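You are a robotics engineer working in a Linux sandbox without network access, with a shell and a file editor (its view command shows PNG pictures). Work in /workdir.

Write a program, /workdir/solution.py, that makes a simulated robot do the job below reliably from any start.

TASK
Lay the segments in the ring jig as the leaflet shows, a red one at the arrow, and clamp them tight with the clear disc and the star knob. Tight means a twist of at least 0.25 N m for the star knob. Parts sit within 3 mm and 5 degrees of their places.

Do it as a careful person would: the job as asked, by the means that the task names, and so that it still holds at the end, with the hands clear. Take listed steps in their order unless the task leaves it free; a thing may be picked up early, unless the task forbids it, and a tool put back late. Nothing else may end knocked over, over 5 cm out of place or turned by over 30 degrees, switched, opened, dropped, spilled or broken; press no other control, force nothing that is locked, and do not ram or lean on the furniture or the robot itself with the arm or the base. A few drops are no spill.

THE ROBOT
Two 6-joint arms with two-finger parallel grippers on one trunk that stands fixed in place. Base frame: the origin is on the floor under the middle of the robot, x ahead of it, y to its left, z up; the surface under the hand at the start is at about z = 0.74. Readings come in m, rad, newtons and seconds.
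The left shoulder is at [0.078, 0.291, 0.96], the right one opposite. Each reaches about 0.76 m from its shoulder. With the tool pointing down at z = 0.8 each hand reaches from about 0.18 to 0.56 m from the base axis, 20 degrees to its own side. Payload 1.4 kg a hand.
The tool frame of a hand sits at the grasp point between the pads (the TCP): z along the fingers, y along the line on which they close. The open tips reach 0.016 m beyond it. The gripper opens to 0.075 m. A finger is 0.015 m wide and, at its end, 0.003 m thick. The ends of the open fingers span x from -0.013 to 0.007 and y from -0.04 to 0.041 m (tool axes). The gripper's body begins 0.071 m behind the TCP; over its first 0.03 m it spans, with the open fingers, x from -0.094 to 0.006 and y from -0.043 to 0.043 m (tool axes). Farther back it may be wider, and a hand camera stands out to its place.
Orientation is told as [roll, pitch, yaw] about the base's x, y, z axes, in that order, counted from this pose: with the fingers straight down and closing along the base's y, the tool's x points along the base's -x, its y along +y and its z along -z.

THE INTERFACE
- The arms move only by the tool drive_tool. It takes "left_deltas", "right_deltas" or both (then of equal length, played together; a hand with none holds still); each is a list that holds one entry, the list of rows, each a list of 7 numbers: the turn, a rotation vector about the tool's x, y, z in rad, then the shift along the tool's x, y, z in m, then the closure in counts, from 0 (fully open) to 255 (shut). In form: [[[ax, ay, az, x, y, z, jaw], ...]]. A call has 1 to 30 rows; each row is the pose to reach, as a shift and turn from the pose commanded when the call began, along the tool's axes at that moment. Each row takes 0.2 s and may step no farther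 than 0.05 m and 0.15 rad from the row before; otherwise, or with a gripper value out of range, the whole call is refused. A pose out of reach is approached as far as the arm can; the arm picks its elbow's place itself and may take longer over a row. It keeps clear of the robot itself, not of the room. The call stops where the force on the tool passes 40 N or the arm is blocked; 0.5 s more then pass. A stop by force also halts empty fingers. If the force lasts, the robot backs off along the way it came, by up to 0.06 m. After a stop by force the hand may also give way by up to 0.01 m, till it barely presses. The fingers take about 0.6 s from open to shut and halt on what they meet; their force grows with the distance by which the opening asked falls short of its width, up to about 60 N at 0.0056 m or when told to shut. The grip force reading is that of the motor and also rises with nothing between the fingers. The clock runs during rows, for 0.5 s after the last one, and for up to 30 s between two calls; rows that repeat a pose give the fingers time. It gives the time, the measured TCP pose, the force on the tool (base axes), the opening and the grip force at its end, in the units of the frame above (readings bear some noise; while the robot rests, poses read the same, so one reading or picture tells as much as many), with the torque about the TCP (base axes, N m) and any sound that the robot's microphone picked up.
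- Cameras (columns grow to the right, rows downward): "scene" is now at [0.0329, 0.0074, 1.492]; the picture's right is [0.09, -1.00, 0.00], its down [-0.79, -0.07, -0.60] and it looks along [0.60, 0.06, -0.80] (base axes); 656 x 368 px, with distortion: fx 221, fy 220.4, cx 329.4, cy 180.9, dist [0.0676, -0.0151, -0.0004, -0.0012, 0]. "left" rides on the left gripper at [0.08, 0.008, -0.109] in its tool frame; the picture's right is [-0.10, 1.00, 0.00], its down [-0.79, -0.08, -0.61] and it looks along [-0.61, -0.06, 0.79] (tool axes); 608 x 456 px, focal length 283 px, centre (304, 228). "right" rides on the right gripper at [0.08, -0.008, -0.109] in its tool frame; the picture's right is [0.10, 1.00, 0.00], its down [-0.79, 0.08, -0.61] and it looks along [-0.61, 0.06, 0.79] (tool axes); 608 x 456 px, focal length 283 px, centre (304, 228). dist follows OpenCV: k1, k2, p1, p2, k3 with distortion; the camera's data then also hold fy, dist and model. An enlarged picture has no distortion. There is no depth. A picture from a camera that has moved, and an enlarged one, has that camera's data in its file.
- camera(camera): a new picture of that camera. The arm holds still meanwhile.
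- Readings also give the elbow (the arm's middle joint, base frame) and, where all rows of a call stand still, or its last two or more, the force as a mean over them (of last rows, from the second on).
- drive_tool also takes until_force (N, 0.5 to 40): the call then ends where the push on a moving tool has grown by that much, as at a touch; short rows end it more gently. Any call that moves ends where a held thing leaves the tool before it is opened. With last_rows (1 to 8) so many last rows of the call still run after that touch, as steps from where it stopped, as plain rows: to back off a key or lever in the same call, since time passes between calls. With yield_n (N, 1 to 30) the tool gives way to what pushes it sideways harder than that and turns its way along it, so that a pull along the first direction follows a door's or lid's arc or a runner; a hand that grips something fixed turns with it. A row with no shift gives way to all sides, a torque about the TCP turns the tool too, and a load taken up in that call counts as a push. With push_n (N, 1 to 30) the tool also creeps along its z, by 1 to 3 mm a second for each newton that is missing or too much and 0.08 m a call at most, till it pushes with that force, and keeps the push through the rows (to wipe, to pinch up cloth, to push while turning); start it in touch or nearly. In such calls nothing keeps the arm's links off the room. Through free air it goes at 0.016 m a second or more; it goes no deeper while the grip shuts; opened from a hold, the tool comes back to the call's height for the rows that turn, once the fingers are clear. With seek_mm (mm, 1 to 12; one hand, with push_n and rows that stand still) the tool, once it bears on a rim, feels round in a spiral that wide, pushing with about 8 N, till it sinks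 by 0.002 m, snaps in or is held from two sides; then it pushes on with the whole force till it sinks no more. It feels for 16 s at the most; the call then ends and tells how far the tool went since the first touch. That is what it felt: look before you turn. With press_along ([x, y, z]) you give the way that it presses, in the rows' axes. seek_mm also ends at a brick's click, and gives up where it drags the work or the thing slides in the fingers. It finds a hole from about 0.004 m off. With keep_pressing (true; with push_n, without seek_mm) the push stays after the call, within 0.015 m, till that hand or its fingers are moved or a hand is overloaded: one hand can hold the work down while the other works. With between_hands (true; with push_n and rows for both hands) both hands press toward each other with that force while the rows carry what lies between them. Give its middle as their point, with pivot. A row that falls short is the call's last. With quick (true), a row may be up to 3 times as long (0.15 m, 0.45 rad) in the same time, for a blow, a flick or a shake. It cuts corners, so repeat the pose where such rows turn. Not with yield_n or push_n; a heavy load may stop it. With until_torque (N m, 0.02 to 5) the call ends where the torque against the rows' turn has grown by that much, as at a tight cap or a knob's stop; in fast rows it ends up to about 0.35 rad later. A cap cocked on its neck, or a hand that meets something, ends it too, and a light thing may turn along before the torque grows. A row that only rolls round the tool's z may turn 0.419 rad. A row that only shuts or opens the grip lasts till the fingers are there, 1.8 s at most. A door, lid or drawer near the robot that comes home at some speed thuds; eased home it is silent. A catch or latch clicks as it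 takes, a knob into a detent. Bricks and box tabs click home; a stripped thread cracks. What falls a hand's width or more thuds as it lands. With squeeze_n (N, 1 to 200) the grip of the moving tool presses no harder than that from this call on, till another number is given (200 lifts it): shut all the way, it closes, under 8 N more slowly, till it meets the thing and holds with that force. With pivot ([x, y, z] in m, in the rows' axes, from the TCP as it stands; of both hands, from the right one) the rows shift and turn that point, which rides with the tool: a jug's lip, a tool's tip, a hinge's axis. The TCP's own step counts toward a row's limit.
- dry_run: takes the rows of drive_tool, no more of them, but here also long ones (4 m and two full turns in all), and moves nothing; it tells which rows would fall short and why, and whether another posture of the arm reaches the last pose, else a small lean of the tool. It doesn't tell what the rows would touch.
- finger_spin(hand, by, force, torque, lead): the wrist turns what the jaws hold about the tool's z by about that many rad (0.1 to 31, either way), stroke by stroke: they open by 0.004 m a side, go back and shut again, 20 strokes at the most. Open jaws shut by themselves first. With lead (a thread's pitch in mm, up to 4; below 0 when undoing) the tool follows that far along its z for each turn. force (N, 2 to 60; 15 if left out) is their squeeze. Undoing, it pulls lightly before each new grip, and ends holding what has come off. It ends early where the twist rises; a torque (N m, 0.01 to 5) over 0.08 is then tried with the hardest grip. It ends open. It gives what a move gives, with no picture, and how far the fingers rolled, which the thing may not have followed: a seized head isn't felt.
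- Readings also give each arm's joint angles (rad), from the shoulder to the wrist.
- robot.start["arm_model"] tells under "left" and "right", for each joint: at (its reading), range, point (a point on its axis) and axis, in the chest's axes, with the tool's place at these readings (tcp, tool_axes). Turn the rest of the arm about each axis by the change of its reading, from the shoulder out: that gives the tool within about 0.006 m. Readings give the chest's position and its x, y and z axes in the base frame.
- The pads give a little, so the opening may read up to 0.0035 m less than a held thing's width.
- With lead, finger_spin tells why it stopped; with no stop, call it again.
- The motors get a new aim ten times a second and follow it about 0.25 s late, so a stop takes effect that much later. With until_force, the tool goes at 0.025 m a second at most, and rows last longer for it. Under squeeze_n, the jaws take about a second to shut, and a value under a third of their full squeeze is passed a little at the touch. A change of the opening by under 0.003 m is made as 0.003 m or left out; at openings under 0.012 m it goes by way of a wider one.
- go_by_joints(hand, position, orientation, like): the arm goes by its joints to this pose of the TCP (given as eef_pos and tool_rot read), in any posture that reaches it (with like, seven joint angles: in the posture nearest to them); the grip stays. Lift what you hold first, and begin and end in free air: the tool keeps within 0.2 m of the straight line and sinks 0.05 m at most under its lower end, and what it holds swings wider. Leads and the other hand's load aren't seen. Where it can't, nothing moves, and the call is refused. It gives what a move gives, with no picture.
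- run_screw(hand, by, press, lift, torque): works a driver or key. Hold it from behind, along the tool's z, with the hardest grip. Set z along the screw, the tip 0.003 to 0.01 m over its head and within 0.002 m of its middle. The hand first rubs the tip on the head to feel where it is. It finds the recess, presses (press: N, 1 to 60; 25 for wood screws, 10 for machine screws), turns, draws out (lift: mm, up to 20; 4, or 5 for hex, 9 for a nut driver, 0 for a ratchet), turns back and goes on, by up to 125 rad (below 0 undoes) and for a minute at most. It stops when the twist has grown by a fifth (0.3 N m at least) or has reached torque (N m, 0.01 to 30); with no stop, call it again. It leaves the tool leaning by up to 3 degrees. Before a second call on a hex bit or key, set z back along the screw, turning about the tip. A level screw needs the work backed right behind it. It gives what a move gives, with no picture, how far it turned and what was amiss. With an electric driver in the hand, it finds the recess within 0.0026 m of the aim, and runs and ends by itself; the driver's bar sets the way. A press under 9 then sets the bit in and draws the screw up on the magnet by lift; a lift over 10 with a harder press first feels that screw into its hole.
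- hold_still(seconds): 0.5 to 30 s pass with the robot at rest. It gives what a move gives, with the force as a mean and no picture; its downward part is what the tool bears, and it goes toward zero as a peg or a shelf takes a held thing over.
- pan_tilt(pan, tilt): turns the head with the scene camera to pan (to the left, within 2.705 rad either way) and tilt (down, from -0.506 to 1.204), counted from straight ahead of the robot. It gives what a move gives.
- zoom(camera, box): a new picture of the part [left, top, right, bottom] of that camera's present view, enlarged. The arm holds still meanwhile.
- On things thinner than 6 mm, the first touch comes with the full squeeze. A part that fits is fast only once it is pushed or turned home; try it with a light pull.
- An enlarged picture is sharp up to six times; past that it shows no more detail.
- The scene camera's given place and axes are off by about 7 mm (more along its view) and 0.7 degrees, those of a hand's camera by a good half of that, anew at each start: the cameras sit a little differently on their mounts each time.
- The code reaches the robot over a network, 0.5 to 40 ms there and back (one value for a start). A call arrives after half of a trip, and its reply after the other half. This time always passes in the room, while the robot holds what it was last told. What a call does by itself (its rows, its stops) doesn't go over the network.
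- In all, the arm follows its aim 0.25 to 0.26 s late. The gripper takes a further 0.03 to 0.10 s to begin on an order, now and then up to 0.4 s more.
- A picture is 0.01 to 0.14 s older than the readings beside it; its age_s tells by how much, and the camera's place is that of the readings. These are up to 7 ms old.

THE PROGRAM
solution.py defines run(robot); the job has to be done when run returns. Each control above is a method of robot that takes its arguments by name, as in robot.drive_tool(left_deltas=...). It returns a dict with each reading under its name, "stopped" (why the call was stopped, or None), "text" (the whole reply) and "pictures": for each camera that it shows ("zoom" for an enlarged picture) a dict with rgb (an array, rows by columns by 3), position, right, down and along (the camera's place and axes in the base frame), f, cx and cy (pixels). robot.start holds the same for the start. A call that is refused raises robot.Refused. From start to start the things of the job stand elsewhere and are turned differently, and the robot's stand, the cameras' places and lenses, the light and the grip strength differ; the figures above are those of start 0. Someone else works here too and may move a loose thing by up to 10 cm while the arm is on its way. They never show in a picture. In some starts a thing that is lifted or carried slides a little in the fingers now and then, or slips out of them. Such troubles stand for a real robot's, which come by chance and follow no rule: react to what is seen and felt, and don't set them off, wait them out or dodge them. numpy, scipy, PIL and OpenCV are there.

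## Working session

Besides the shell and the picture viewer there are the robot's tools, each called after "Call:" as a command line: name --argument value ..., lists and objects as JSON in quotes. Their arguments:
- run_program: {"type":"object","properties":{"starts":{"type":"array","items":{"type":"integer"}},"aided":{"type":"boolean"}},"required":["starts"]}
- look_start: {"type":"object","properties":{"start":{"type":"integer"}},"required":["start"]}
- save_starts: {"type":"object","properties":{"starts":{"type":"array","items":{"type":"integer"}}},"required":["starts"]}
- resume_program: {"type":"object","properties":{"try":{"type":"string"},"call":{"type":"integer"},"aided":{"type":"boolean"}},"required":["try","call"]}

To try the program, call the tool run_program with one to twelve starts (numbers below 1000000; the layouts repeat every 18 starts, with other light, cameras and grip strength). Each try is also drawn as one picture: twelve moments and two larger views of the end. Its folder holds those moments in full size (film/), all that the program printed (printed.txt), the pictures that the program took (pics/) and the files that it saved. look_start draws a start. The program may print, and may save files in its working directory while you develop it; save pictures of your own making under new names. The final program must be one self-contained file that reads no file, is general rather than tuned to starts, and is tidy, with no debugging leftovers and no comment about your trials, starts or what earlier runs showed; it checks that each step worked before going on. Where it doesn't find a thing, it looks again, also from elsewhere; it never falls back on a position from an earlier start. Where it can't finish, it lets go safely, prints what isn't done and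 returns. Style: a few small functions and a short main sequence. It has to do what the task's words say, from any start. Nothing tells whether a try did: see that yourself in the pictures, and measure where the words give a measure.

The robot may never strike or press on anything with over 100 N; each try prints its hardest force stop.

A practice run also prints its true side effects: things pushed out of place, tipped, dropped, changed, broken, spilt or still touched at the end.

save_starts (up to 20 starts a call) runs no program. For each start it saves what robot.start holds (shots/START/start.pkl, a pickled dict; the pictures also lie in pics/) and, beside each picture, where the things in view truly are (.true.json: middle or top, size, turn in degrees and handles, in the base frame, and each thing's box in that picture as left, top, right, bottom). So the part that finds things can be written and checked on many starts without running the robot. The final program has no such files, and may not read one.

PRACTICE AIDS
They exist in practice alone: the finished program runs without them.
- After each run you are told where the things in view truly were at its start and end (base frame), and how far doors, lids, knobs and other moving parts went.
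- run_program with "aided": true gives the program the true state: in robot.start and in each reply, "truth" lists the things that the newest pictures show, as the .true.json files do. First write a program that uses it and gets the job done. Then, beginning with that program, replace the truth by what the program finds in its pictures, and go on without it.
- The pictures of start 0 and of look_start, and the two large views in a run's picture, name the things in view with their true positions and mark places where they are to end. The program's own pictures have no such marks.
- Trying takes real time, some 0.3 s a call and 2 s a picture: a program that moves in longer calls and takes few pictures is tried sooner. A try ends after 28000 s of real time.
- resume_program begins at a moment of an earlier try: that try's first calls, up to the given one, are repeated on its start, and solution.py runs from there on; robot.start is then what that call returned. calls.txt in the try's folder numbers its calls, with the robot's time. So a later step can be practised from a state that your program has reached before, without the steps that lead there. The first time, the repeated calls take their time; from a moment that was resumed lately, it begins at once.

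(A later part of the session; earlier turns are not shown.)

Call:
run_program --starts '[100,101,102,103,104,105,106,107,108,109,110,111]' --aided false

```text
start 100: the program ran to its end; ended at 1391 s after 994 calls; force stops 0; side effects: none; picture: runs/034_start100/film.png
truly, at the start (base frame, m): ring jig middle [0.48, -0.09, 0.775], turned -90.0 degrees; red wood segment middle [0.49, 0.138, 0.768], turned -96.0 degrees; pale wood segment middle [0.424, 0.266, 0.768], turned -86.0 degrees; dark wood segment middle [0.556, 0.202, 0.768], turned -90.0 degrees; pale wood segment middle [0.424, 0.074, 0.768], turned -83.0 degrees; red wood segment middle [0.424, 0.202, 0.768], turned -93.0 degrees; pale wood segment middle [0.556, 0.138, 0.768], turned -96.0 degrees; dark wood segment middle [0.489, 0.284, 0.768], turned 143.0 degrees; pale wood segment middle [0.5, 0.079, 0.768], turned 155.0 degrees; red wood segment middle [0.615, 0.037, 0.755], turned -124.0 degrees; pale wood segment middle [0.49, 0.202, 0.768], turned -93.0 degrees; dark wood segment middle [0.352, 0.147, 0.755], turned 56.0 degrees; pale wood segment middle [0.581, 0.293, 0.768], turned 28.0 degrees; press disc middle [0.447, -0.42, 0.769], turned -135.0 degrees; star knob middle [0.447, -0.263, 0.769], turned -90.0 degrees; segment board middle [0.49, 0.17, 0.749], turned -90.0 degrees
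truly, at the end (base frame, m): ring jig middle [0.48, -0.09, 0.775], turned -90.0 degrees; red wood segment middle [0.417, -0.09, 0.766], turned 90.0 degrees; pale wood segment middle [0.425, -0.059, 0.766], turned 60.0 degrees; dark wood segment middle [0.449, -0.145, 0.766], turned 150.0 degrees; pale wood segment middle [0.48, -0.153, 0.766], turned 180.0 degrees; red wood segment middle [0.512, -0.035, 0.766], turned -30.0 degrees; pale wood segment middle [0.535, -0.059, 0.766], turned -60.0 degrees; dark wood segment middle [0.448, -0.036, 0.766], turned 30.0 degrees; pale wood segment middle [0.425, -0.122, 0.766], turned 120.0 degrees; red wood segment middle [0.512, -0.145, 0.766], turned 30.0 degrees; pale wood segment middle [0.535, -0.122, 0.766], turned -120.0 degrees; dark wood segment middle [0.543, -0.09, 0.766], turned 90.0 degrees; pale wood segment middle [0.48, -0.027, 0.766], turned 0.0 degrees; press disc middle [0.48, -0.09, 0.787], turned -105.0 degrees; star knob middle [0.48, -0.09, 0.809], turned -98.0 degrees; segment board middle [0.49, 0.17, 0.749], turned -90.0 degrees
Trying again: the part is not where it was
Done: the ring is laid and clamped.

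start 101: the program ran to its end; ended at 1256 s after 928 calls; force stops 0; side effects: none; picture: runs/034_start101/film.png
truly, at the start (base frame, m): ring jig middle [0.48, -0.04, 0.775], turned -90.0 degrees; red wood segment middle [0.498, 0.195, 0.768], turned -98.0 degrees; pale wood segment middle [0.423, 0.341, 0.768], turned -165.0 degrees; dark wood segment middle [0.566, 0.256, 0.768], turned -92.0 degrees; pale wood segment middle [0.363, 0.103, 0.75], turned 7.0 degrees; red wood segment middle [0.434, 0.262, 0.768], turned -95.0 degrees; pale wood segment middle [0.583, 0.196, 0.768], turned -86.0 degrees; dark wood segment middle [0.505, 0.386, 0.755], turned 5.0 degrees; pale wood segment middle [0.495, 0.131, 0.768], turned -92.0 degrees; red wood segment middle [0.547, 0.103, 0.768], turned -14.0 degrees; pale wood segment middle [0.514, 0.251, 0.768], turned 167.0 degrees; dark wood segment middle [0.432, 0.198, 0.768], turned -98.0 degrees; pale wood segment middle [0.569, 0.32, 0.768], turned -88.0 degrees; press disc middle [0.498, -0.336, 0.769], turned -85.0 degrees; star knob middle [0.421, -0.189, 0.769], turned -112.0 degrees; press board middle [0.494, -0.296, 0.753], turned -85.0 degrees
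truly, at the end (base frame, m): ring jig middle [0.48, -0.04, 0.775], turned -90.0 degrees; red wood segment middle [0.511, -0.094, 0.766], turned -150.0 degrees; pale wood segment middle [0.425, -0.008, 0.766], turned 60.0 degrees; dark wood segment middle [0.448, -0.095, 0.766], turned 150.0 degrees; pale wood segment middle [0.48, 0.024, 0.766], turned 0.0 degrees; red wood segment middle [0.417, -0.04, 0.766], turned 90.0 degrees; pale wood segment middle [0.535, -0.071, 0.766], turned -120.0 degrees; dark wood segment middle [0.543, -0.039, 0.766], turned 90.0 degrees; pale wood segment middle [0.535, -0.008, 0.766], turned -60.0 degrees; red wood segment middle [0.512, 0.015, 0.766], turned -30.0 degrees; pale wood segment middle [0.426, -0.072, 0.766], turned 120.0 degrees; dark wood segment middle [0.449, 0.014, 0.766], turned 30.0 degrees; pale wood segment middle [0.48, -0.103, 0.766], turned 180.0 degrees; press disc middle [0.48, -0.039, 0.787], turned 115.0 degrees; star knob middle [0.48, -0.04, 0.809], turned -120.0 degrees; segment board middle [0.499, 0.227, 0.749], turned -92.0 degrees
Trying again: the part is not where it was
Done: the ring is laid and clamped.

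start 102: the program ran to its end; ended at 1362 s after 1009 calls; force stops 0; side effects: none; picture: runs/034_start102/film.png
truly, at the start (base frame, m): ring jig middle [0.512, -0.231, 0.775], turned 0.0 degrees; red wood segment middle [0.505, 0.025, 0.768], turned -100.0 degrees; pale wood segment middle [0.504, 0.215, 0.754], turned 137.0 degrees; dark wood segment middle [0.633, 0.056, 0.754], turned 66.0 degrees; pale wood segment middle [0.348, -0.056, 0.75], turned -141.0 degrees; red wood segment middle [0.361, 0.108, 0.75], turned -156.0 degrees; pale wood segment middle [0.6, 0.013, 0.768], turned -164.0 degrees; dark wood segment middle [0.54, 0.154, 0.768], turned -68.0 degrees; pale wood segment middle [0.49, -0.052, 0.768], turned -29.0 degrees; red wood segment middle [0.593, -0.063, 0.768], turned -53.0 degrees; pale wood segment middle [0.545, 0.091, 0.768], turned 161.0 degrees; dark wood segment middle [0.439, 0.03, 0.768], turned -100.0 degrees; pale wood segment middle [0.607, 0.15, 0.768], turned -33.0 degrees; press disc middle [0.48, -0.556, 0.769], turned -20.0 degrees; star knob middle [0.455, -0.42, 0.769], turned -89.0 degrees; segment board middle [0.508, 0.057, 0.749], turned -94.0 degrees
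truly, at the end (base frame, m): ring jig middle [0.512, -0.231, 0.775], turned 0.0 degrees; red wood segment middle [0.512, -0.294, 0.766], turned 180.0 degrees; pale wood segment middle [0.575, -0.231, 0.766], turned 90.0 degrees; dark wood segment middle [0.566, -0.263, 0.766], turned 60.0 degrees; pale wood segment middle [0.48, -0.286, 0.766], turned 150.0 degrees; red wood segment middle [0.458, -0.199, 0.766], turned -120.0 degrees; pale wood segment middle [0.544, -0.286, 0.766], turned -150.0 degrees; dark wood segment middle [0.512, -0.168, 0.766], turned 0.0 degrees; pale wood segment middle [0.481, -0.176, 0.766], turned 30.0 degrees; red wood segment middle [0.567, -0.199, 0.766], turned -60.0 degrees; pale wood segment middle [0.448, -0.231, 0.766], turned 90.0 degrees; dark wood segment middle [0.457, -0.262, 0.766], turned 120.0 degrees; pale wood segment middle [0.543, -0.176, 0.766], turned -30.0 degrees; press disc middle [0.512, -0.231, 0.787], turned 179.0 degrees; star knob middle [0.512, -0.231, 0.809], turned -80.0 degrees
Done: the ring is laid and clamped.

start 103: the program ran to its end; ended at 1485 s after 1106 calls; force stops 0; side effects: none; picture: runs/034_start103/film.png
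truly, at the start (base frame, m): ring jig middle [0.48, -0.19, 0.775], turned -90.0 degrees; red wood segment middle [0.507, 0.036, 0.768], turned 121.0 degrees; pale wood segment middle [0.427, 0.166, 0.768], turned -86.0 degrees; dark wood segment middle [0.559, 0.102, 0.768], turned -90.0 degrees; pale wood segment middle [0.368, -0.007, 0.75], turned 130.0 degrees; red wood segment middle [0.407, 0.107, 0.768], turned 112.0 degrees; pale wood segment middle [0.587, 0.032, 0.768], turned 42.0 degrees; dark wood segment middle [0.503, 0.174, 0.768], turned 117.0 degrees; pale wood segment middle [0.492, -0.026, 0.768], turned -90.0 degrees; red wood segment middle [0.582, -0.047, 0.768], turned -72.0 degrees; pale wood segment middle [0.493, 0.102, 0.768], turned -93.0 degrees; dark wood segment middle [0.437, 0.047, 0.768], turned 75.0 degrees; pale wood segment middle [0.589, 0.173, 0.768], turned 92.0 degrees; press disc middle [0.535, -0.521, 0.769], turned -94.0 degrees; star knob middle [0.462, -0.384, 0.769], turned 36.0 degrees; segment board middle [0.493, 0.07, 0.749], turned -90.0 degrees
truly, at the end (base frame, m): ring jig middle [0.48, -0.19, 0.775], turned -90.0 degrees; red wood segment middle [0.511, -0.135, 0.766], turned -30.0 degrees; pale wood segment middle [0.426, -0.158, 0.766], turned 60.0 degrees; dark wood segment middle [0.543, -0.19, 0.766], turned -90.0 degrees; pale wood segment middle [0.425, -0.222, 0.766], turned 120.0 degrees; red wood segment middle [0.417, -0.19, 0.766], turned 90.0 degrees; pale wood segment middle [0.535, -0.159, 0.766], turned -60.0 degrees; dark wood segment middle [0.448, -0.245, 0.766], turned 150.0 degrees; pale wood segment middle [0.535, -0.222, 0.766], turned -120.0 degrees; red wood segment middle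 [0.512, -0.245, 0.766], turned -150.0 degrees; pale wood segment middle [0.48, -0.127, 0.766], turned 0.0 degrees; dark wood segment middle [0.449, -0.136, 0.766], turned 30.0 degrees; pale wood segment middle [0.48, -0.253, 0.766], turned 180.0 degrees; press disc middle [0.48, -0.19, 0.787], turned 147.0 degrees; star knob middle [0.48, -0.19, 0.809], turned -161.0 degrees
Trying again: the part is not where it was
Trying again: no pale part can be taken
Trying again: no pale part can be taken
Done: the ring is laid and clamped.

start 104: the program ran to its end; ended at 1290 s after 996 calls; force stops 0; side effects: none; picture: runs/034_start104/film.png
truly, at the start (base frame, m): ring jig middle [0.48, -0.24, 0.775], turned -90.0 degrees; red wood segment middle [0.483, -0.014, 0.768], turned -98.0 degrees; pale wood segment middle [0.422, 0.116, 0.768], turned -88.0 degrees; dark wood segment middle [0.551, 0.047, 0.768], turned -92.0 degrees; pale wood segment middle [0.359, -0.105, 0.754], turned -80.0 degrees; red wood segment middle [0.365, 0.081, 0.754], turned -104.0 degrees; pale wood segment middle [0.624, -0.038, 0.758], turned -107.0 degrees; dark wood segment middle [0.512, 0.122, 0.768], turned 72.0 degrees; pale wood segment middle [0.463, -0.079, 0.768], turned 76.0 degrees; red wood segment middle [0.546, -0.081, 0.768], turned -85.0 degrees; pale wood segment middle [0.486, 0.05, 0.768], turned -95.0 degrees; dark wood segment middle [0.437, 0.003, 0.768], turned 96.0 degrees; pale wood segment middle [0.578, 0.163, 0.755], turned -107.0 degrees; press disc middle [0.495, -0.544, 0.769], turned -89.0 degrees; star knob middle [0.415, -0.387, 0.769], turned 61.0 degrees; segment board middle [0.484, 0.018, 0.749], turned -92.0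 degrees
truly, at the end (base frame, m): ring jig middle [0.48, -0.24, 0.775], turned -90.0 degrees; red wood segment middle [0.511, -0.295, 0.766], turned -151.0 degrees; pale wood segment middle [0.48, -0.303, 0.766], turned 180.0 degrees; dark wood segment middle [0.448, -0.295, 0.766], turned 150.0 degrees; pale wood segment middle [0.425, -0.209, 0.766], turned -120.0 degrees; red wood segment middle [0.511, -0.185, 0.766], turned -30.0 degrees; pale wood segment middle [0.426, -0.271, 0.766], turned -60.0 degrees; dark wood segment middle [0.543, -0.24, 0.766], turned -90.0 degrees; pale wood segment middle [0.48, -0.177, 0.766], turned 0.0 degrees; red wood segment middle [0.416, -0.24, 0.766], turned 90.0 degrees; pale wood segment middle [0.534, -0.272, 0.766], turned -120.0 degrees; dark wood segment middle [0.449, -0.185, 0.766], turned 30.0 degrees; pale wood segment middle [0.535, -0.208, 0.766], turned -60.0 degrees; press disc middle [0.48, -0.24, 0.787], turned 124.0 degrees; star knob middle [0.48, -0.24, 0.809], turned 53.0 degrees
Trying again: the right arm stopped: the part slipped out of its fingers
Done: the ring is laid and clamped.

start 105: the program ran to its end; ended at 1321 s after 988 calls; force stops 0; side effects: none; picture: runs/034_start105/film.png
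truly, at the start (base frame, m): ring jig middle [0.48, -0.14, 0.775], turned -90.0 degrees; red wood segment middle [0.488, 0.082, 0.768], turned -99.0 degrees; pale wood segment middle [0.361, 0.233, 0.755], turned -78.0 degrees; dark wood segment middle [0.582, 0.129, 0.768], turned -67.0 degrees; pale wood segment middle [0.326, 0.014, 0.75], turned -105.0 degrees; red wood segment middle [0.358, 0.126, 0.755], turned 90.0 degrees; pale wood segment middle [0.563, 0.072, 0.768], turned -26.0 degrees; dark wood segment middle [0.493, 0.21, 0.768], turned -89.0 degrees; pale wood segment middle [0.485, 0.018, 0.768], turned -93.0 degrees; red wood segment middle [0.551, 0.015, 0.768], turned -86.0 degrees; pale wood segment middle [0.491, 0.146, 0.768], turned -96.0 degrees; dark wood segment middle [0.422, 0.085, 0.768], turned -99.0 degrees; pale wood segment middle [0.584, 0.221, 0.768], turned -31.0 degrees; press disc middle [0.436, -0.472, 0.769], turned -96.0 degrees; star knob middle [0.487, -0.3, 0.769], turned 109.0 degrees; segment board middle [0.489, 0.114, 0.749], turned -93.0 degrees
truly, at the end (base frame, m): ring jig middle [0.48, -0.14, 0.775], turned -90.0 degrees; red wood segment middle [0.512, -0.085, 0.766], turned -30.0 degrees; pale wood segment middle [0.534, -0.109, 0.766], turned -60.0 degrees; dark wood segment middle [0.542, -0.14, 0.766], turned -90.0 degrees; pale wood segment middle [0.425, -0.172, 0.766], turned 120.0 degrees; red wood segment middle [0.417, -0.14, 0.766], turned 90.0 degrees; pale wood segment middle [0.48, -0.203, 0.766], turned 180.0 degrees; dark wood segment middle [0.449, -0.085, 0.766], turned 30.0 degrees; pale wood segment middle [0.535, -0.171, 0.766], turned -120.0 degrees; red wood segment middle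 [0.511, -0.195, 0.766], turned -150.0 degrees; pale wood segment middle [0.426, -0.108, 0.766], turned 60.0 degrees; dark wood segment middle [0.449, -0.195, 0.766], turned 150.0 degrees; pale wood segment middle [0.48, -0.077, 0.766], turned 0.0 degrees; press disc middle [0.48, -0.139, 0.787], turned 134.0 degrees; star knob middle [0.48, -0.14, 0.809], turned 101.0 degrees; segment board middle [0.489, 0.114, 0.749], turned -93.0 degrees
Trying again: the fingers did not close on the part
Done: the ring is laid and clamped.

start 106: the program ran to its end; ended at 1408 s after 1030 calls; force stops 0; side effects: none; picture: runs/034_start106/film.png
truly, at the start (base frame, m): ring jig middle [0.48, -0.14, 0.775], turned -90.0 degrees; red wood segment middle [0.496, 0.129, 0.768], turned -98.0 degrees; pale wood segment middle [0.417, 0.257, 0.768], turned -90.0 degrees; dark wood segment middle [0.565, 0.19, 0.768], turned -92.0 degrees; pale wood segment middle [0.365, 0.022, 0.75], turned 76.0 degrees; red wood segment middle [0.433, 0.195, 0.768], turned -95.0 degrees; pale wood segment middle [0.562, 0.126, 0.768], turned -98.0 degrees; dark wood segment middle [0.505, 0.271, 0.768], turned 111.0 degrees; pale wood segment middle [0.494, 0.065, 0.768], turned -92.0 degrees; red wood segment middle [0.56, 0.062, 0.768], turned -85.0 degrees; pale wood segment middle [0.499, 0.192, 0.768], turned -95.0 degrees; dark wood segment middle [0.404, 0.143, 0.768], turned 162.0 degrees; pale wood segment middle [0.586, 0.256, 0.768], turned -83.0 degrees; press disc middle [0.533, -0.485, 0.769], turned 174.0 degrees; star knob middle [0.442, -0.331, 0.769], turned -87.0 degrees; segment board middle [0.498, 0.161, 0.749], turned -92.0 degrees
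truly, at the end (base frame, m): ring jig middle [0.48, -0.14, 0.775], turned -90.0 degrees; red wood segment middle [0.417, -0.14, 0.766], turned 90.0 degrees; pale wood segment middle [0.425, -0.172, 0.766], turned 120.0 degrees; dark wood segment middle [0.449, -0.195, 0.766], turned 150.0 degrees; pale wood segment middle [0.425, -0.109, 0.766], turned 60.0 degrees; red wood segment middle [0.512, -0.086, 0.766], turned -30.0 degrees; pale wood segment middle [0.535, -0.108, 0.766], turned -60.0 degrees; dark wood segment middle [0.449, -0.086, 0.766], turned 30.0 degrees; pale wood segment middle [0.48, -0.077, 0.766], turned 0.0 degrees; red wood segment middle [0.512, -0.194, 0.766], turned -150.0 degrees; pale wood segment middle [0.48, -0.203, 0.766], turned -180.0 degrees; dark wood segment middle [0.543, -0.141, 0.766], turned -90.0 degrees; pale wood segment middle [0.534, -0.172, 0.766], turned -120.0 degrees; press disc middle [0.479, -0.14, 0.787], turned -137.0 degrees; star knob middle [0.48, -0.14, 0.809], turned -138.0 degrees; segment board middle [0.498, 0.16, 0.749], turned -92.0 degrees
Trying again: the fingers did not close on the part
Done: the ring is laid and clamped.

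start 107: the program ran to its end; ended at 1353 s after 1029 calls; force stops 0; side effects: none; picture: runs/034_start107/film.png
truly, at the start (base frame, m): ring jig middle [0.48, -0.14, 0.775], turned -90.0 degrees; red wood segment middle [0.496, 0.107, 0.768], turned -91.0 degrees; pale wood segment middle [0.429, 0.263, 0.768], turned -130.0 degrees; dark wood segment middle [0.612, 0.196, 0.754], turned 77.0 degrees; pale wood segment middle [0.424, 0.006, 0.768], turned -158.0 degrees; red wood segment middle [0.425, 0.165, 0.768], turned -88.0 degrees; pale wood segment middle [0.587, 0.121, 0.768], turned 39.0 degrees; dark wood segment middle [0.485, 0.234, 0.768], turned -81.0 degrees; pale wood segment middle [0.535, 0.019, 0.768], turned 147.0 degrees; red wood segment middle [0.593, 0.05, 0.768], turned -73.0 degrees; pale wood segment middle [0.49, 0.17, 0.768], turned -88.0 degrees; dark wood segment middle [0.376, 0.086, 0.755], turned -84.0 degrees; pale wood segment middle [0.559, 0.27, 0.768], turned -37.0 degrees; press disc middle [0.455, -0.5, 0.769], turned -27.0 degrees; star knob middle [0.474, -0.342, 0.769], turned -95.0 degrees; press board middle [0.505, -0.441, 0.753], turned -95.0 degrees
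truly, at the end (base frame, m): ring jig middle [0.48, -0.14, 0.775], turned -90.0 degrees; red wood segment middle [0.417, -0.14, 0.766], turned 90.0 degrees; pale wood segment middle [0.48, -0.203, 0.766], turned -180.0 degrees; dark wood segment middle [0.449, -0.195, 0.766], turned -30.0 degrees; pale wood segment middle [0.425, -0.172, 0.766], turned 120.0 degrees; red wood segment middle [0.511, -0.085, 0.766], turned -30.0 degrees; pale wood segment middle [0.534, -0.109, 0.766], turned -59.0 degrees; dark wood segment middle [0.449, -0.085, 0.766], turned 30.0 degrees; pale wood segment middle [0.535, -0.172, 0.766], turned -120.0 degrees; red wood segment middle [0.512, -0.194, 0.766], turned -150.0 degrees; pale wood segment middle [0.425, -0.109, 0.766], turned 61.0 degrees; dark wood segment middle [0.543, -0.14, 0.766], turned -90.0 degrees; pale wood segment middle [0.479, -0.077, 0.766], turned 0.0 degrees; press disc middle [0.48, -0.14, 0.787], turned -140.0 degrees; star knob middle [0.48, -0.14, 0.809], turned -105.0 degrees; segment board middle [0.493, 0.139, 0.749], turned -85.0 degrees
Trying again: the left arm stopped: the part slipped out of its fingers
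Trying again: the part is not where it was
Done: the ring is laid and clamped.

start 108: the program ran to its end; ended at 1270 s after 940 calls; force stops 0; side effects: none; picture: runs/034_start108/film.png
truly, at the start (base frame, m): ring jig middle [0.48, -0.14, 0.775], turned -90.0 degrees; red wood segment middle [0.494, 0.09, 0.768], turned -95.0 degrees; pale wood segment middle [0.426, 0.217, 0.768], turned -85.0 degrees; dark wood segment middle [0.554, 0.171, 0.768], turned -62.0 degrees; pale wood segment middle [0.333, -0.001, 0.75], turned -112.0 degrees; red wood segment middle [0.356, 0.158, 0.754], turned -115.0 degrees; pale wood segment middle [0.56, 0.091, 0.768], turned -95.0 degrees; dark wood segment middle [0.492, 0.218, 0.768], turned -85.0 degrees; pale wood segment middle [0.494, 0.026, 0.768], turned -89.0 degrees; red wood segment middle [0.567, -0.004, 0.768], turned -15.0 degrees; pale wood segment middle [0.493, 0.154, 0.768], turned -92.0 degrees; dark wood segment middle [0.428, 0.089, 0.768], turned -95.0 degrees; pale wood segment middle [0.545, 0.242, 0.768], turned 117.0 degrees; press disc middle [0.505, -0.493, 0.769], turned 1.0 degrees; star knob middle [0.471, -0.346, 0.769], turned -97.0 degrees; segment board middle [0.493, 0.122, 0.749], turned -89.0 degrees
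truly, at the end (base frame, m): ring jig middle [0.48, -0.14, 0.775], turned -90.0 degrees; red wood segment middle [0.511, -0.085, 0.766], turned -30.0 degrees; pale wood segment middle [0.425, -0.109, 0.766], turned 61.0 degrees; dark wood segment middle [0.543, -0.14, 0.766], turned -90.0 degrees; pale wood segment middle [0.425, -0.172, 0.766], turned 120.0 degrees; red wood segment middle [0.512, -0.195, 0.766], turned 30.0 degrees; pale wood segment middle [0.535, -0.109, 0.766], turned -60.0 degrees; dark wood segment middle [0.449, -0.085, 0.766], turned 30.0 degrees; pale wood segment middle [0.479, -0.077, 0.766], turned 0.0 degrees; red wood segment middle [0.416, -0.14, 0.766], turned 90.0 degrees; pale wood segment middle [0.48, -0.203, 0.766], turned -180.0 degrees; dark wood segment middle [0.449, -0.195, 0.766], turned 150.0 degrees; pale wood segment middle [0.534, -0.172, 0.766], turned -120.0 degrees; press disc middle [0.48, -0.14, 0.787], turned -160.0 degrees; star knob middle [0.48, -0.14, 0.809], turned 72.0 degrees; segment board middle [0.493, 0.122, 0.749], turned -89.0 degrees
Done: the ring is laid and clamped.

start 109: the program ran to its end; ended at 1247 s after 950 calls; force stops 0; side effects: none; picture: runs/034_start109/film.png
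truly, at the start (base frame, m): ring jig middle [0.48, -0.24, 0.775], turned -90.0 degrees; red wood segment middle [0.49, -0.012, 0.768], turned -96.0 degrees; pale wood segment middle [0.363, 0.1, 0.755], turned 106.0 degrees; dark wood segment middle [0.617, 0.038, 0.754], turned 83.0 degrees; pale wood segment middle [0.366, -0.054, 0.75], turned -8.0 degrees; red wood segment middle [0.424, 0.052, 0.768], turned -93.0 degrees; pale wood segment middle [0.583, -0.019, 0.768], turned 18.0 degrees; dark wood segment middle [0.471, 0.173, 0.754], turned -158.0 degrees; pale wood segment middle [0.511, -0.074, 0.768], turned -1.0 degrees; red wood segment middle [0.582, -0.079, 0.768], turned -170.0 degrees; pale wood segment middle [0.49, 0.052, 0.768], turned -93.0 degrees; dark wood segment middle [0.424, -0.012, 0.768], turned -96.0 degrees; pale wood segment middle [0.576, 0.16, 0.763], turned 45.0 degrees; press disc middle [0.456, -0.584, 0.769], turned -132.0 degrees; star knob middle [0.487, -0.432, 0.769], turned -180.0 degrees; segment board middle [0.49, 0.02, 0.749], turned -90.0 degrees
truly, at the end (base frame, m): ring jig middle [0.48, -0.24, 0.775], turned -90.0 degrees; red wood segment middle [0.417, -0.24, 0.766], turned 90.0 degrees; pale wood segment middle [0.426, -0.272, 0.766], turned 120.0 degrees; dark wood segment middle [0.543, -0.24, 0.766], turned 90.0 degrees; pale wood segment middle [0.426, -0.208, 0.766], turned 60.0 degrees; red wood segment middle [0.512, -0.295, 0.766], turned -150.0 degrees; pale wood segment middle [0.535, -0.208, 0.766], turned -60.0 degrees; dark wood segment middle [0.449, -0.185, 0.766], turned -150.0 degrees; pale wood segment middle [0.48, -0.177, 0.766], turned 0.0 degrees; red wood segment middle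 [0.511, -0.185, 0.766], turned -30.0 degrees; pale wood segment middle [0.535, -0.271, 0.766], turned -120.0 degrees; dark wood segment middle [0.449, -0.295, 0.766], turned 150.0 degrees; pale wood segment middle [0.481, -0.304, 0.766], turned 180.0 degrees; press disc middle [0.48, -0.24, 0.787], turned 98.0 degrees; star knob middle [0.48, -0.24, 0.809], turned -11.0 degrees
Done: the ring is laid and clamped.

start 110: the program ran to its end; ended at 1156 s after 712 calls; force stops 1, the hardest at 40 N; side effects: none; picture: runs/034_start110/film.png
truly, at the start (base frame, m): ring jig middle [0.48, -0.14, 0.775], turned -90.0 degrees; red wood segment middle [0.497, 0.105, 0.768], turned 80.0 degrees; pale wood segment middle [0.393, 0.261, 0.763], turned -49.0 degrees; dark wood segment middle [0.565, 0.17, 0.768], turned -125.0 degrees; pale wood segment middle [0.334, -0.015, 0.75], turned 156.0 degrees; red wood segment middle [0.422, 0.155, 0.768], turned -90.0 degrees; pale wood segment middle [0.557, 0.099, 0.768], turned -93.0 degrees; dark wood segment middle [0.494, 0.327, 0.75], turned -20.0 degrees; pale wood segment middle [0.471, 0.045, 0.768], turned -34.0 degrees; red wood segment middle [0.56, 0.035, 0.768], turned -80.0 degrees; pale wood segment middle [0.473, 0.165, 0.768], turned -111.0 degrees; dark wood segment middle [0.346, 0.075, 0.75], turned 90.0 degrees; pale wood segment middle [0.549, 0.251, 0.768], turned 119.0 degrees; press disc middle [0.532, -0.472, 0.769], turned 91.0 degrees; star knob middle [0.45, -0.325, 0.769], turned -91.0 degrees; segment board middle [0.489, 0.127, 0.749], turned -87.0 degrees
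truly, at the end (base frame, m): ring jig middle [0.48, -0.14, 0.775], turned -90.0 degrees; red wood segment middle [0.512, -0.086, 0.766], turned -30.0 degrees; pale wood segment middle [0.393, 0.262, 0.763], turned -51.0 degrees; dark wood segment middle [0.565, 0.17, 0.768], turned -125.0 degrees; pale wood segment middle [0.334, -0.015, 0.75], turned 156.0 degrees; red wood segment middle [0.173, -0.349, 0.75], turned 55.0 degrees; pale wood segment middle [0.557, 0.099, 0.768], turned -93.0 degrees; dark wood segment middle [0.494, 0.327, 0.75], turned -20.0 degrees; pale wood segment middle [0.471, 0.045, 0.768], turned -34.0 degrees; red wood segment middle [0.511, -0.195, 0.766], turned -150.0 degrees; pale wood segment middle [0.473, 0.165, 0.768], turned -111.0 degrees; dark wood segment middle [0.346, 0.075, 0.75], turned 90.0 degrees; pale wood segment middle [0.548, 0.252, 0.768], turned 119.0 degrees; press disc middle [0.532, -0.472, 0.769], turned 91.0 degrees; star knob middle [0.45, -0.325, 0.769], turned -91.0 degrees; segment board middle [0.489, 0.127, 0.749], turned -87.0 degrees
Trying again: the fingers did not close on the part
Trying again: the right arm stopped: stopped in row 6 (right hand): the arm was blocked; the commanded pose is now the measured one
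Trying again: the right arm stopped: stopped in row 26 (right hand): the arm was blocked; the commanded pose is now the measured one
Trying again: the right arm stopped: stopped in row 2 (right hand): the arm was blocked; the commanded pose is now the measured one
Trying again: the right arm stopped: stopped in row 26 (right hand): the arm was blocked; the commanded pose is now the measured one
Trying again: the right arm stopped: stopped in row 2 (right hand): the force on the tool passed its limit at 40 N (the readings are from after the stop); the commanded pose is now the measured one
Trying again: the part is not where it was
Trying again: the right arm stopped: stopped in row 17 (right hand): the arm was blocked (arm near the robot's body); the commanded pose is now the measured one
Trying again: the right arm stopped: right hand out of reach, approached as far as the arm can
Trying again: no red part can be taken
Trying again: the right arm stopped: right hand out of reach, approached as far as the arm can
Trying again: no red part can be taken
Trying again: the right arm stopped: right hand out of reach, approached as far as the arm can
Trying again: the right arm stopped: right hand out of reach, approached as far as the arm can
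Trying again: no red part can be taken
Trying again: the part is not where it was
Trying again: no red part can be taken
Trying again: the right arm stopped: right hand out of reach, approached as far as the arm can
Trying again: the right arm stopped: right hand out of reach, approached as far as the arm can
Not done: 10 segments, the disc and the knob are not in place.

start 111: the program ran to its end; ended at 1264 s after 954 calls; force stops 0; side effects: none; picture: runs/034_start111/film.png
truly, at the start (base frame, m): ring jig middle [0.48, -0.19, 0.775], turned -90.0 degrees; red wood segment middle [0.474, 0.027, 0.768], turned -9.0 degrees; pale wood segment middle [0.424, 0.235, 0.754], turned 164.0 degrees; dark wood segment middle [0.58, 0.144, 0.768], turned -161.0 degrees; pale wood segment middle [0.424, -0.026, 0.768], turned -83.0 degrees; red wood segment middle [0.424, 0.102, 0.768], turned -93.0 degrees; pale wood segment middle [0.543, 0.061, 0.768], turned 175.0 degrees; dark wood segment middle [0.479, 0.221, 0.754], turned -170.0 degrees; pale wood segment middle [0.49, -0.026, 0.768], turned -90.0 degrees; red wood segment middle [0.556, -0.026, 0.768], turned -83.0 degrees; pale wood segment middle [0.49, 0.102, 0.768], turned -93.0 degrees; dark wood segment middle [0.424, 0.038, 0.768], turned -96.0 degrees; pale wood segment middle [0.58, 0.238, 0.755], turned -16.0 degrees; press disc middle [0.477, -0.547, 0.769], turned -165.0 degrees; star knob middle [0.424, -0.393, 0.769], turned -56.0 degrees; segment board middle [0.49, 0.07, 0.749], turned -90.0 degrees
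truly, at the end (base frame, m): ring jig middle [0.48, -0.19, 0.775], turned -90.0 degrees; red wood segment middle [0.511, -0.135, 0.766], turned -30.0 degrees; pale wood segment middle [0.48, -0.127, 0.766], turned 180.0 degrees; dark wood segment middle [0.448, -0.136, 0.766], turned 30.0 degrees; pale wood segment middle [0.425, -0.222, 0.766], turned 120.0 degrees; red wood segment middle [0.512, -0.245, 0.766], turned -150.0 degrees; pale wood segment middle [0.535, -0.222, 0.766], turned -120.0 degrees; dark wood segment middle [0.543, -0.19, 0.766], turned -90.0 degrees; pale wood segment middle [0.48, -0.254, 0.766], turned -180.0 degrees; red wood segment middle [0.417, -0.19, 0.766], turned 90.0 degrees; pale wood segment middle [0.426, -0.158, 0.766], turned 60.0 degrees; dark wood segment middle [0.448, -0.245, 0.766], turned 150.0 degrees; pale wood segment middle [0.535, -0.158, 0.766], turned 120.0 degrees; press disc middle [0.48, -0.19, 0.787], turned 45.0 degrees; star knob middle [0.48, -0.19, 0.809], turned -54.0 degrees
Done: the ring is laid and clamped.
```

```bash
cd /workdir; ls runs/034_start110; ls runs/034_start110/pics | grep png | head -150 | sed 's/.png//' | tr '\n' ' ' | cut -c1-1500; echo; awk '{printf "%s:%s ", $1, substr($4,1,2)} ' runs/034_start110/calls.txt | cut -c1-1700; grep -v "drive_tool$\|zoom$\|still$\|camera$\|joints$" runs/034_start110/calls.txt | head
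```

```text
calls.txt
film
film.png
pics
printed.txt
solution.py
000_left 000_right 000_scene 009_scene 010_zoom 011_zoom 012_zoom 013_zoom 014_zoom 015_zoom 016_zoom 018_zoom 019_zoom 020_zoom 021_zoom 022_zoom 023_zoom 024_zoom 029_left 034_left 038_left 043_left 048_left 053_left 057_left 062_left 070_right 075_right 079_right 084_right 089_right 094_right 099_right 103_right 107_zoom 108_zoom 113_zoom 125_zoom 126_zoom 127_zoom 132_zoom 139_zoom 144_zoom 150_zoom 153_zoom 160_zoom 161_zoom 167_zoom 176_zoom 177_zoom 184_zoom 185_zoom 192_zoom 193_zoom 194_zoom 199_zoom 203_zoom 204_zoom 205_zoom 210_zoom 220_zoom 230_zoom 231_zoom 232_zoom 236_zoom 243_zoom 247_zoom 251_zoom 258_zoom 265_zoom 266_zoom 270_left 272_zoom 274_zoom 276_zoom 282_left 289_right 291_zoom 300_zoom 301_zoom 305_left 307_zoom 310_zoom 312_zoom 317_left 325_right 327_zoom 336_zoom 337_zoom 342_left 344_zoom 346_zoom 348_zoom 354_left 361_right 363_zoom 367_right 369_zoom 377_right 379_zoom 384_right 386_zoom 391_zoom 392_zoom 396_left 398_zoom 400_zoom 402_zoom 408_left 415_right 417_zoom 419_zoom 429_zoom 430_zoom 434_left 436_zoom 438_zoom 440_zoom 446_left 453_right 455_zoom 459_right 461_zoom 463_zoom 471_right 473_zoom 478_right 480_zoom 482_zoom 486_zoom 487_zoom 492_left 494_zoom 499_left 506_right 508_zoom 510_zoom 520_zoom 521_zoom 525_left 527_zoom 529_zoom 531_zoom 537_left 544_right 546_zoom 554_zoom 555_zoom 559_left 561_zoom 

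1:dr 2:dr 3:go 4:dr 5:dr 6:go 7:pa 8:ca 9:zo 10:zo 11:zo 12:zo 13:zo 14:zo 15:zo 16:zo 17:zo 18:zo 19:zo 20:zo 21:zo 22:zo 23:dr 24:dr 25:ho 26:ca 27:dr 28:dr 29:ho 30:ca 31:dr 32:dr 33:ho 34:ca 35:dr 36:dr 37:ho 38:ca 39:dr 40:dr 41:ho 42:ca 43:dr 44:dr 45:ho 46:ca 47:dr 48:dr 49:ho 50:ca 51:dr 52:dr 53:ho 54:ca 55:dr 56:go 57:dr 58:dr 59:ho 60:ca 61:dr 62:dr 63:ho 64:ca 65:dr 66:dr 67:ho 68:ca 69:dr 70:dr 71:ho 72:ca 73:dr 74:dr 75:ho 76:ca 77:dr 78:dr 79:ho 80:ca 81:dr 82:dr 83:ho 84:ca 85:dr 86:dr 87:ho 88:ca 89:dr 90:go 91:zo 92:zo 93:dr 94:dr 95:ho 96:zo 97:dr 98:dr 99:dr 100:dr 101:dr 102:dr 103:dr 104:dr 105:go 106:zo 107:zo 108:zo 109:dr 110:dr 111:ho 112:zo 113:dr 114:dr 115:dr 116:dr 117:ho 118:zo 119:dr 120:dr 121:ho 122:zo 123:dr 124:dr 125:dr 126:ho 127:zo 128:dr 129:ho 130:zo 131:dr 132:dr 133:dr 134:dr 135:go 136:zo 137:zo 138:dr 139:dr 140:dr 141:ho 142:zo 143:dr 144:dr 145:dr 146:dr 147:dr 148:dr 149:go 150:zo 151:zo 152:dr 153:dr 154:dr 155:dr 156:go 157:zo 158:zo 159:dr 160:dr 161:dr 162:dr 163:go 164:zo 165:zo 166:zo 167:dr 168:dr 169:ho 170:zo 171:dr 172:dr 173:go 174:zo 175:zo 176:zo 177:dr 178:dr 179:ho 180:zo 181:dr 182:dr 183:dr 184:dr 185:dr 186:dr 187:dr 188:ho 189:zo 190:dr 191:dr 192:dr 193:dr 194:dr 195:dr 196:dr 197:go 198:zo 199:zo 200:zo 201:dr 202:dr 203:ho 204:zo 205:dr 206:dr 207:dr 208:dr 209:ho 210:zo 211:dr 212:dr 213:ho 214:zo 215:dr 216:dr 217:ho 218:zo 219:dr 220:dr 221:dr 222:dr 223:ho 224:zo 225:dr 226:dr 227:dr 228:dr 229:go 230:zo 231:zo 232:dr 233:dr 234:ho 235:ca 236:ho 237:zo 238:ho 239:zo 240:ho 241:zo 242:dr 243:dr 244:dr 245:ho 246:ca 247:dr 248:dr 249:go 250:dr 251:dr 252:ho 253:ca 254:ho 255:zo 256:dr 257:dr 258:go 25
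7 10.0 s pan_tilt
```

View /workdir/runs/034_start110/film.png

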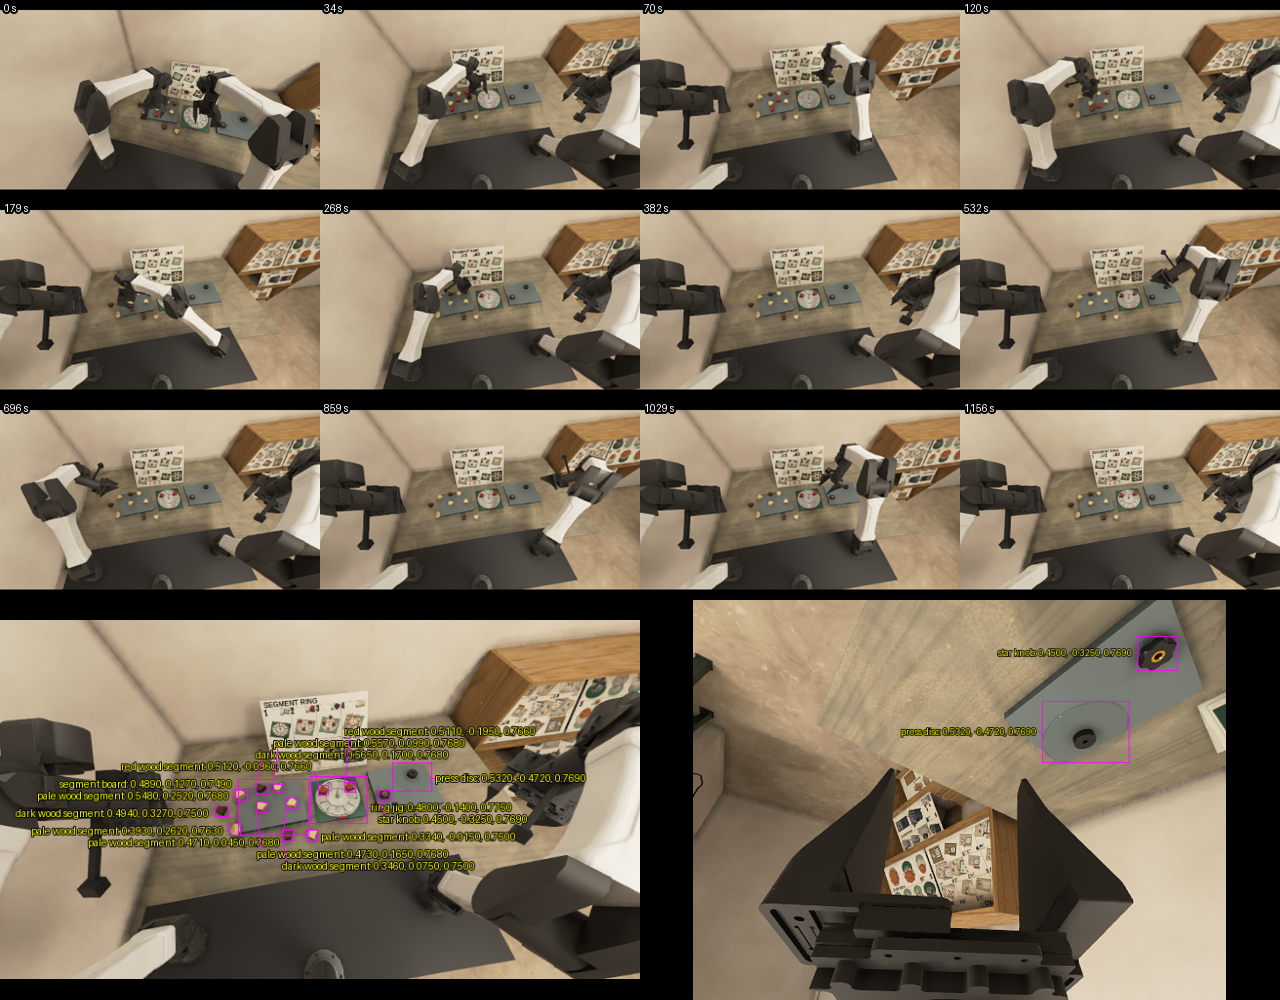

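```bash
cd /workdir && ls runs | tail -20 && ls runs/034_start110 && cat runs/034_start110/printed.txt | head -80 && cmp solution.py final_034.py && wc -l src/*.py
```

```text
033_start78
033_start80
033_start82
033_start83
033_start84
033_start86
033_start87
033_start89
034_start100
034_start101
034_start102
034_start103
034_start104
034_start105
034_start106
034_start107
034_start108
034_start109
034_start110
034_start111
calls.txt
film
film.png
pics
printed.txt
solution.py
Trying again: the fingers did not close on the part
Trying again: the right arm stopped: stopped in row 6 (right hand): the arm was blocked; the commanded pose is now the measured one
Trying again: the right arm stopped: stopped in row 26 (right hand): the arm was blocked; the commanded pose is now the measured one
Trying again: the right arm stopped: stopped in row 2 (right hand): the arm was blocked; the commanded pose is now the measured one
Trying again: the right arm stopped: stopped in row 26 (right hand): the arm was blocked; the commanded pose is now the measured one
Trying again: the right arm stopped: stopped in row 2 (right hand): the force on the tool passed its limit at 40 N (the readings are from after the stop); the commanded pose is now the measured one
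Trying again: the part is not where it was
Trying again: the right arm stopped: stopped in row 17 (right hand): the arm was blocked (arm near the robot's body); the commanded pose is now the measured one
Trying again: the right arm stopped: right hand out of reach, approached as far as the arm can
Trying again: no red part can be taken
Trying again: the right arm stopped: right hand out of reach, approached as far as the arm can
Trying again: no red part can be taken
Trying again: the right arm stopped: right hand out of reach, approached as far as the arm can
Trying again: the right arm stopped: right hand out of reach, approached as far as the arm can
Trying again: no red part can be taken
Trying again: the part is not where it was
Trying again: no red part can be taken
Trying again: the right arm stopped: right hand out of reach, approached as far as the arm can
Trying again: the right arm stopped: right hand out of reach, approached as far as the arm can
Not done: 10 segments, the disc and the knob are not in place.
  123 src/a_geom.py
  121 src/b_shapes.py
  129 src/c_view.py
  180 src/d_arm.py
  329 src/f_table.py
   52 src/g_cal.py
  179 src/h_plan.py
  232 src/i_act.py
   65 src/j_main.py
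 1410 total
```

```bash
cd /workdir && sed -n 120,230p runs/034_start110/calls.txt | cut -c1-220
```

```text
120 147.2 s drive_tool
121 148.2 s hold_still
122 148.3 s zoom
123 150.7 s drive_tool
124 154.0 s drive_tool
125 157.4 s drive_tool
126 158.4 s hold_still
127 158.4 s zoom
128 159.8 s drive_tool
129 160.8 s hold_still
130 160.9 s zoom
131 161.8 s drive_tool
132 163.4 s drive_tool
133 164.7 s drive_tool
134 169.2 s drive_tool
135 170.0 s go_by_joints
136 170.0 s zoom
137 170.1 s zoom
138 178.1 s drive_tool
139 179.2 s drive_tool
140 180.1 s drive_tool
141 181.2 s hold_still
142 181.2 s zoom
143 183.9 s drive_tool
144 185.1 s drive_tool
145 186.0 s drive_tool
146 188.2 s drive_tool
147 189.6 s drive_tool
148 195.9 s drive_tool
149 196.7 s go_by_joints
150 196.7 s zoom
151 196.8 s zoom
152 204.2 s drive_tool
153 205.7 s drive_tool
154 206.9 s drive_tool
155 212.2 s drive_tool
156 213.0 s go_by_joints
157 213.1 s zoom
158 213.2 s zoom
159 220.2 s drive_tool
160 221.2 s drive_tool
161 222.3 s drive_tool
162 227.7 s drive_tool
163 228.4 s go_by_joints
164 228.4 s zoom
165 228.6 s zoom
166 229.0 s zoom
167 236.2 s drive_tool
168 237.1 s drive_tool
169 238.1 s hold_still
170 238.1 s zoom
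171 239.3 s drive_tool
172 245.2 s drive_tool
173 246.0 s go_by_joints
174 246.0 s zoom
175 246.1 s zoom
176 246.5 s zoom
177 250.8 s drive_tool
178 251.7 s drive_tool
179 252.7 s hold_still
180 252.7 s zoom
181 255.1 s drive_tool
182 259.2 s drive_tool
183 263.4 s drive_tool
184 267.9 s drive_tool
185 269.0 s drive_tool
186 270.4 s drive_tool
187 272.2 s drive_tool
188 273.2 s hold_still
189 273.2 s zoom
190 275.9 s drive_tool
191 277.3 s drive_tool
192 278.8 s drive_tool
193 279.7 s drive_tool
194 281.5 s drive_tool
195 282.8 s drive_tool
196 286.9 s drive_tool
197 287.7 s go_by_joints
198 287.7 s zoom
199 287.8 s zoom
200 288.2 s zoom
201 292.4 s drive_tool
202 293.3 s drive_tool
203 294.3 s hold_still
204 294.4 s zoom
205 296.5 s drive_tool
206 297.6 s drive_tool
207 299.1 s drive_tool
208 300.6 s drive_tool
209 301.6 s hold_still
210 301.7 s zoom
211 304.1 s drive_tool
212 305.2 s drive_tool
213 306.2 s hold_still
214 306.2 s zoom
215 308.5 s drive_tool
216 311.8 s drive_tool
217 312.8 s hold_still
218 312.8 s zoom
219 316.2 s drive_tool
220 319.6 s drive_tool
221 322.9 s drive_tool
222 324.0 s drive_tool
223 325.1 s hold_still
224 325.1 s zoom
225 326.0 s drive_tool
226 327.8 s drive_tool
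227 329.1 s drive_tool
228 333.0 s drive_tool
229 333.8 s go_by_joints
230 333.8 s zoom
```

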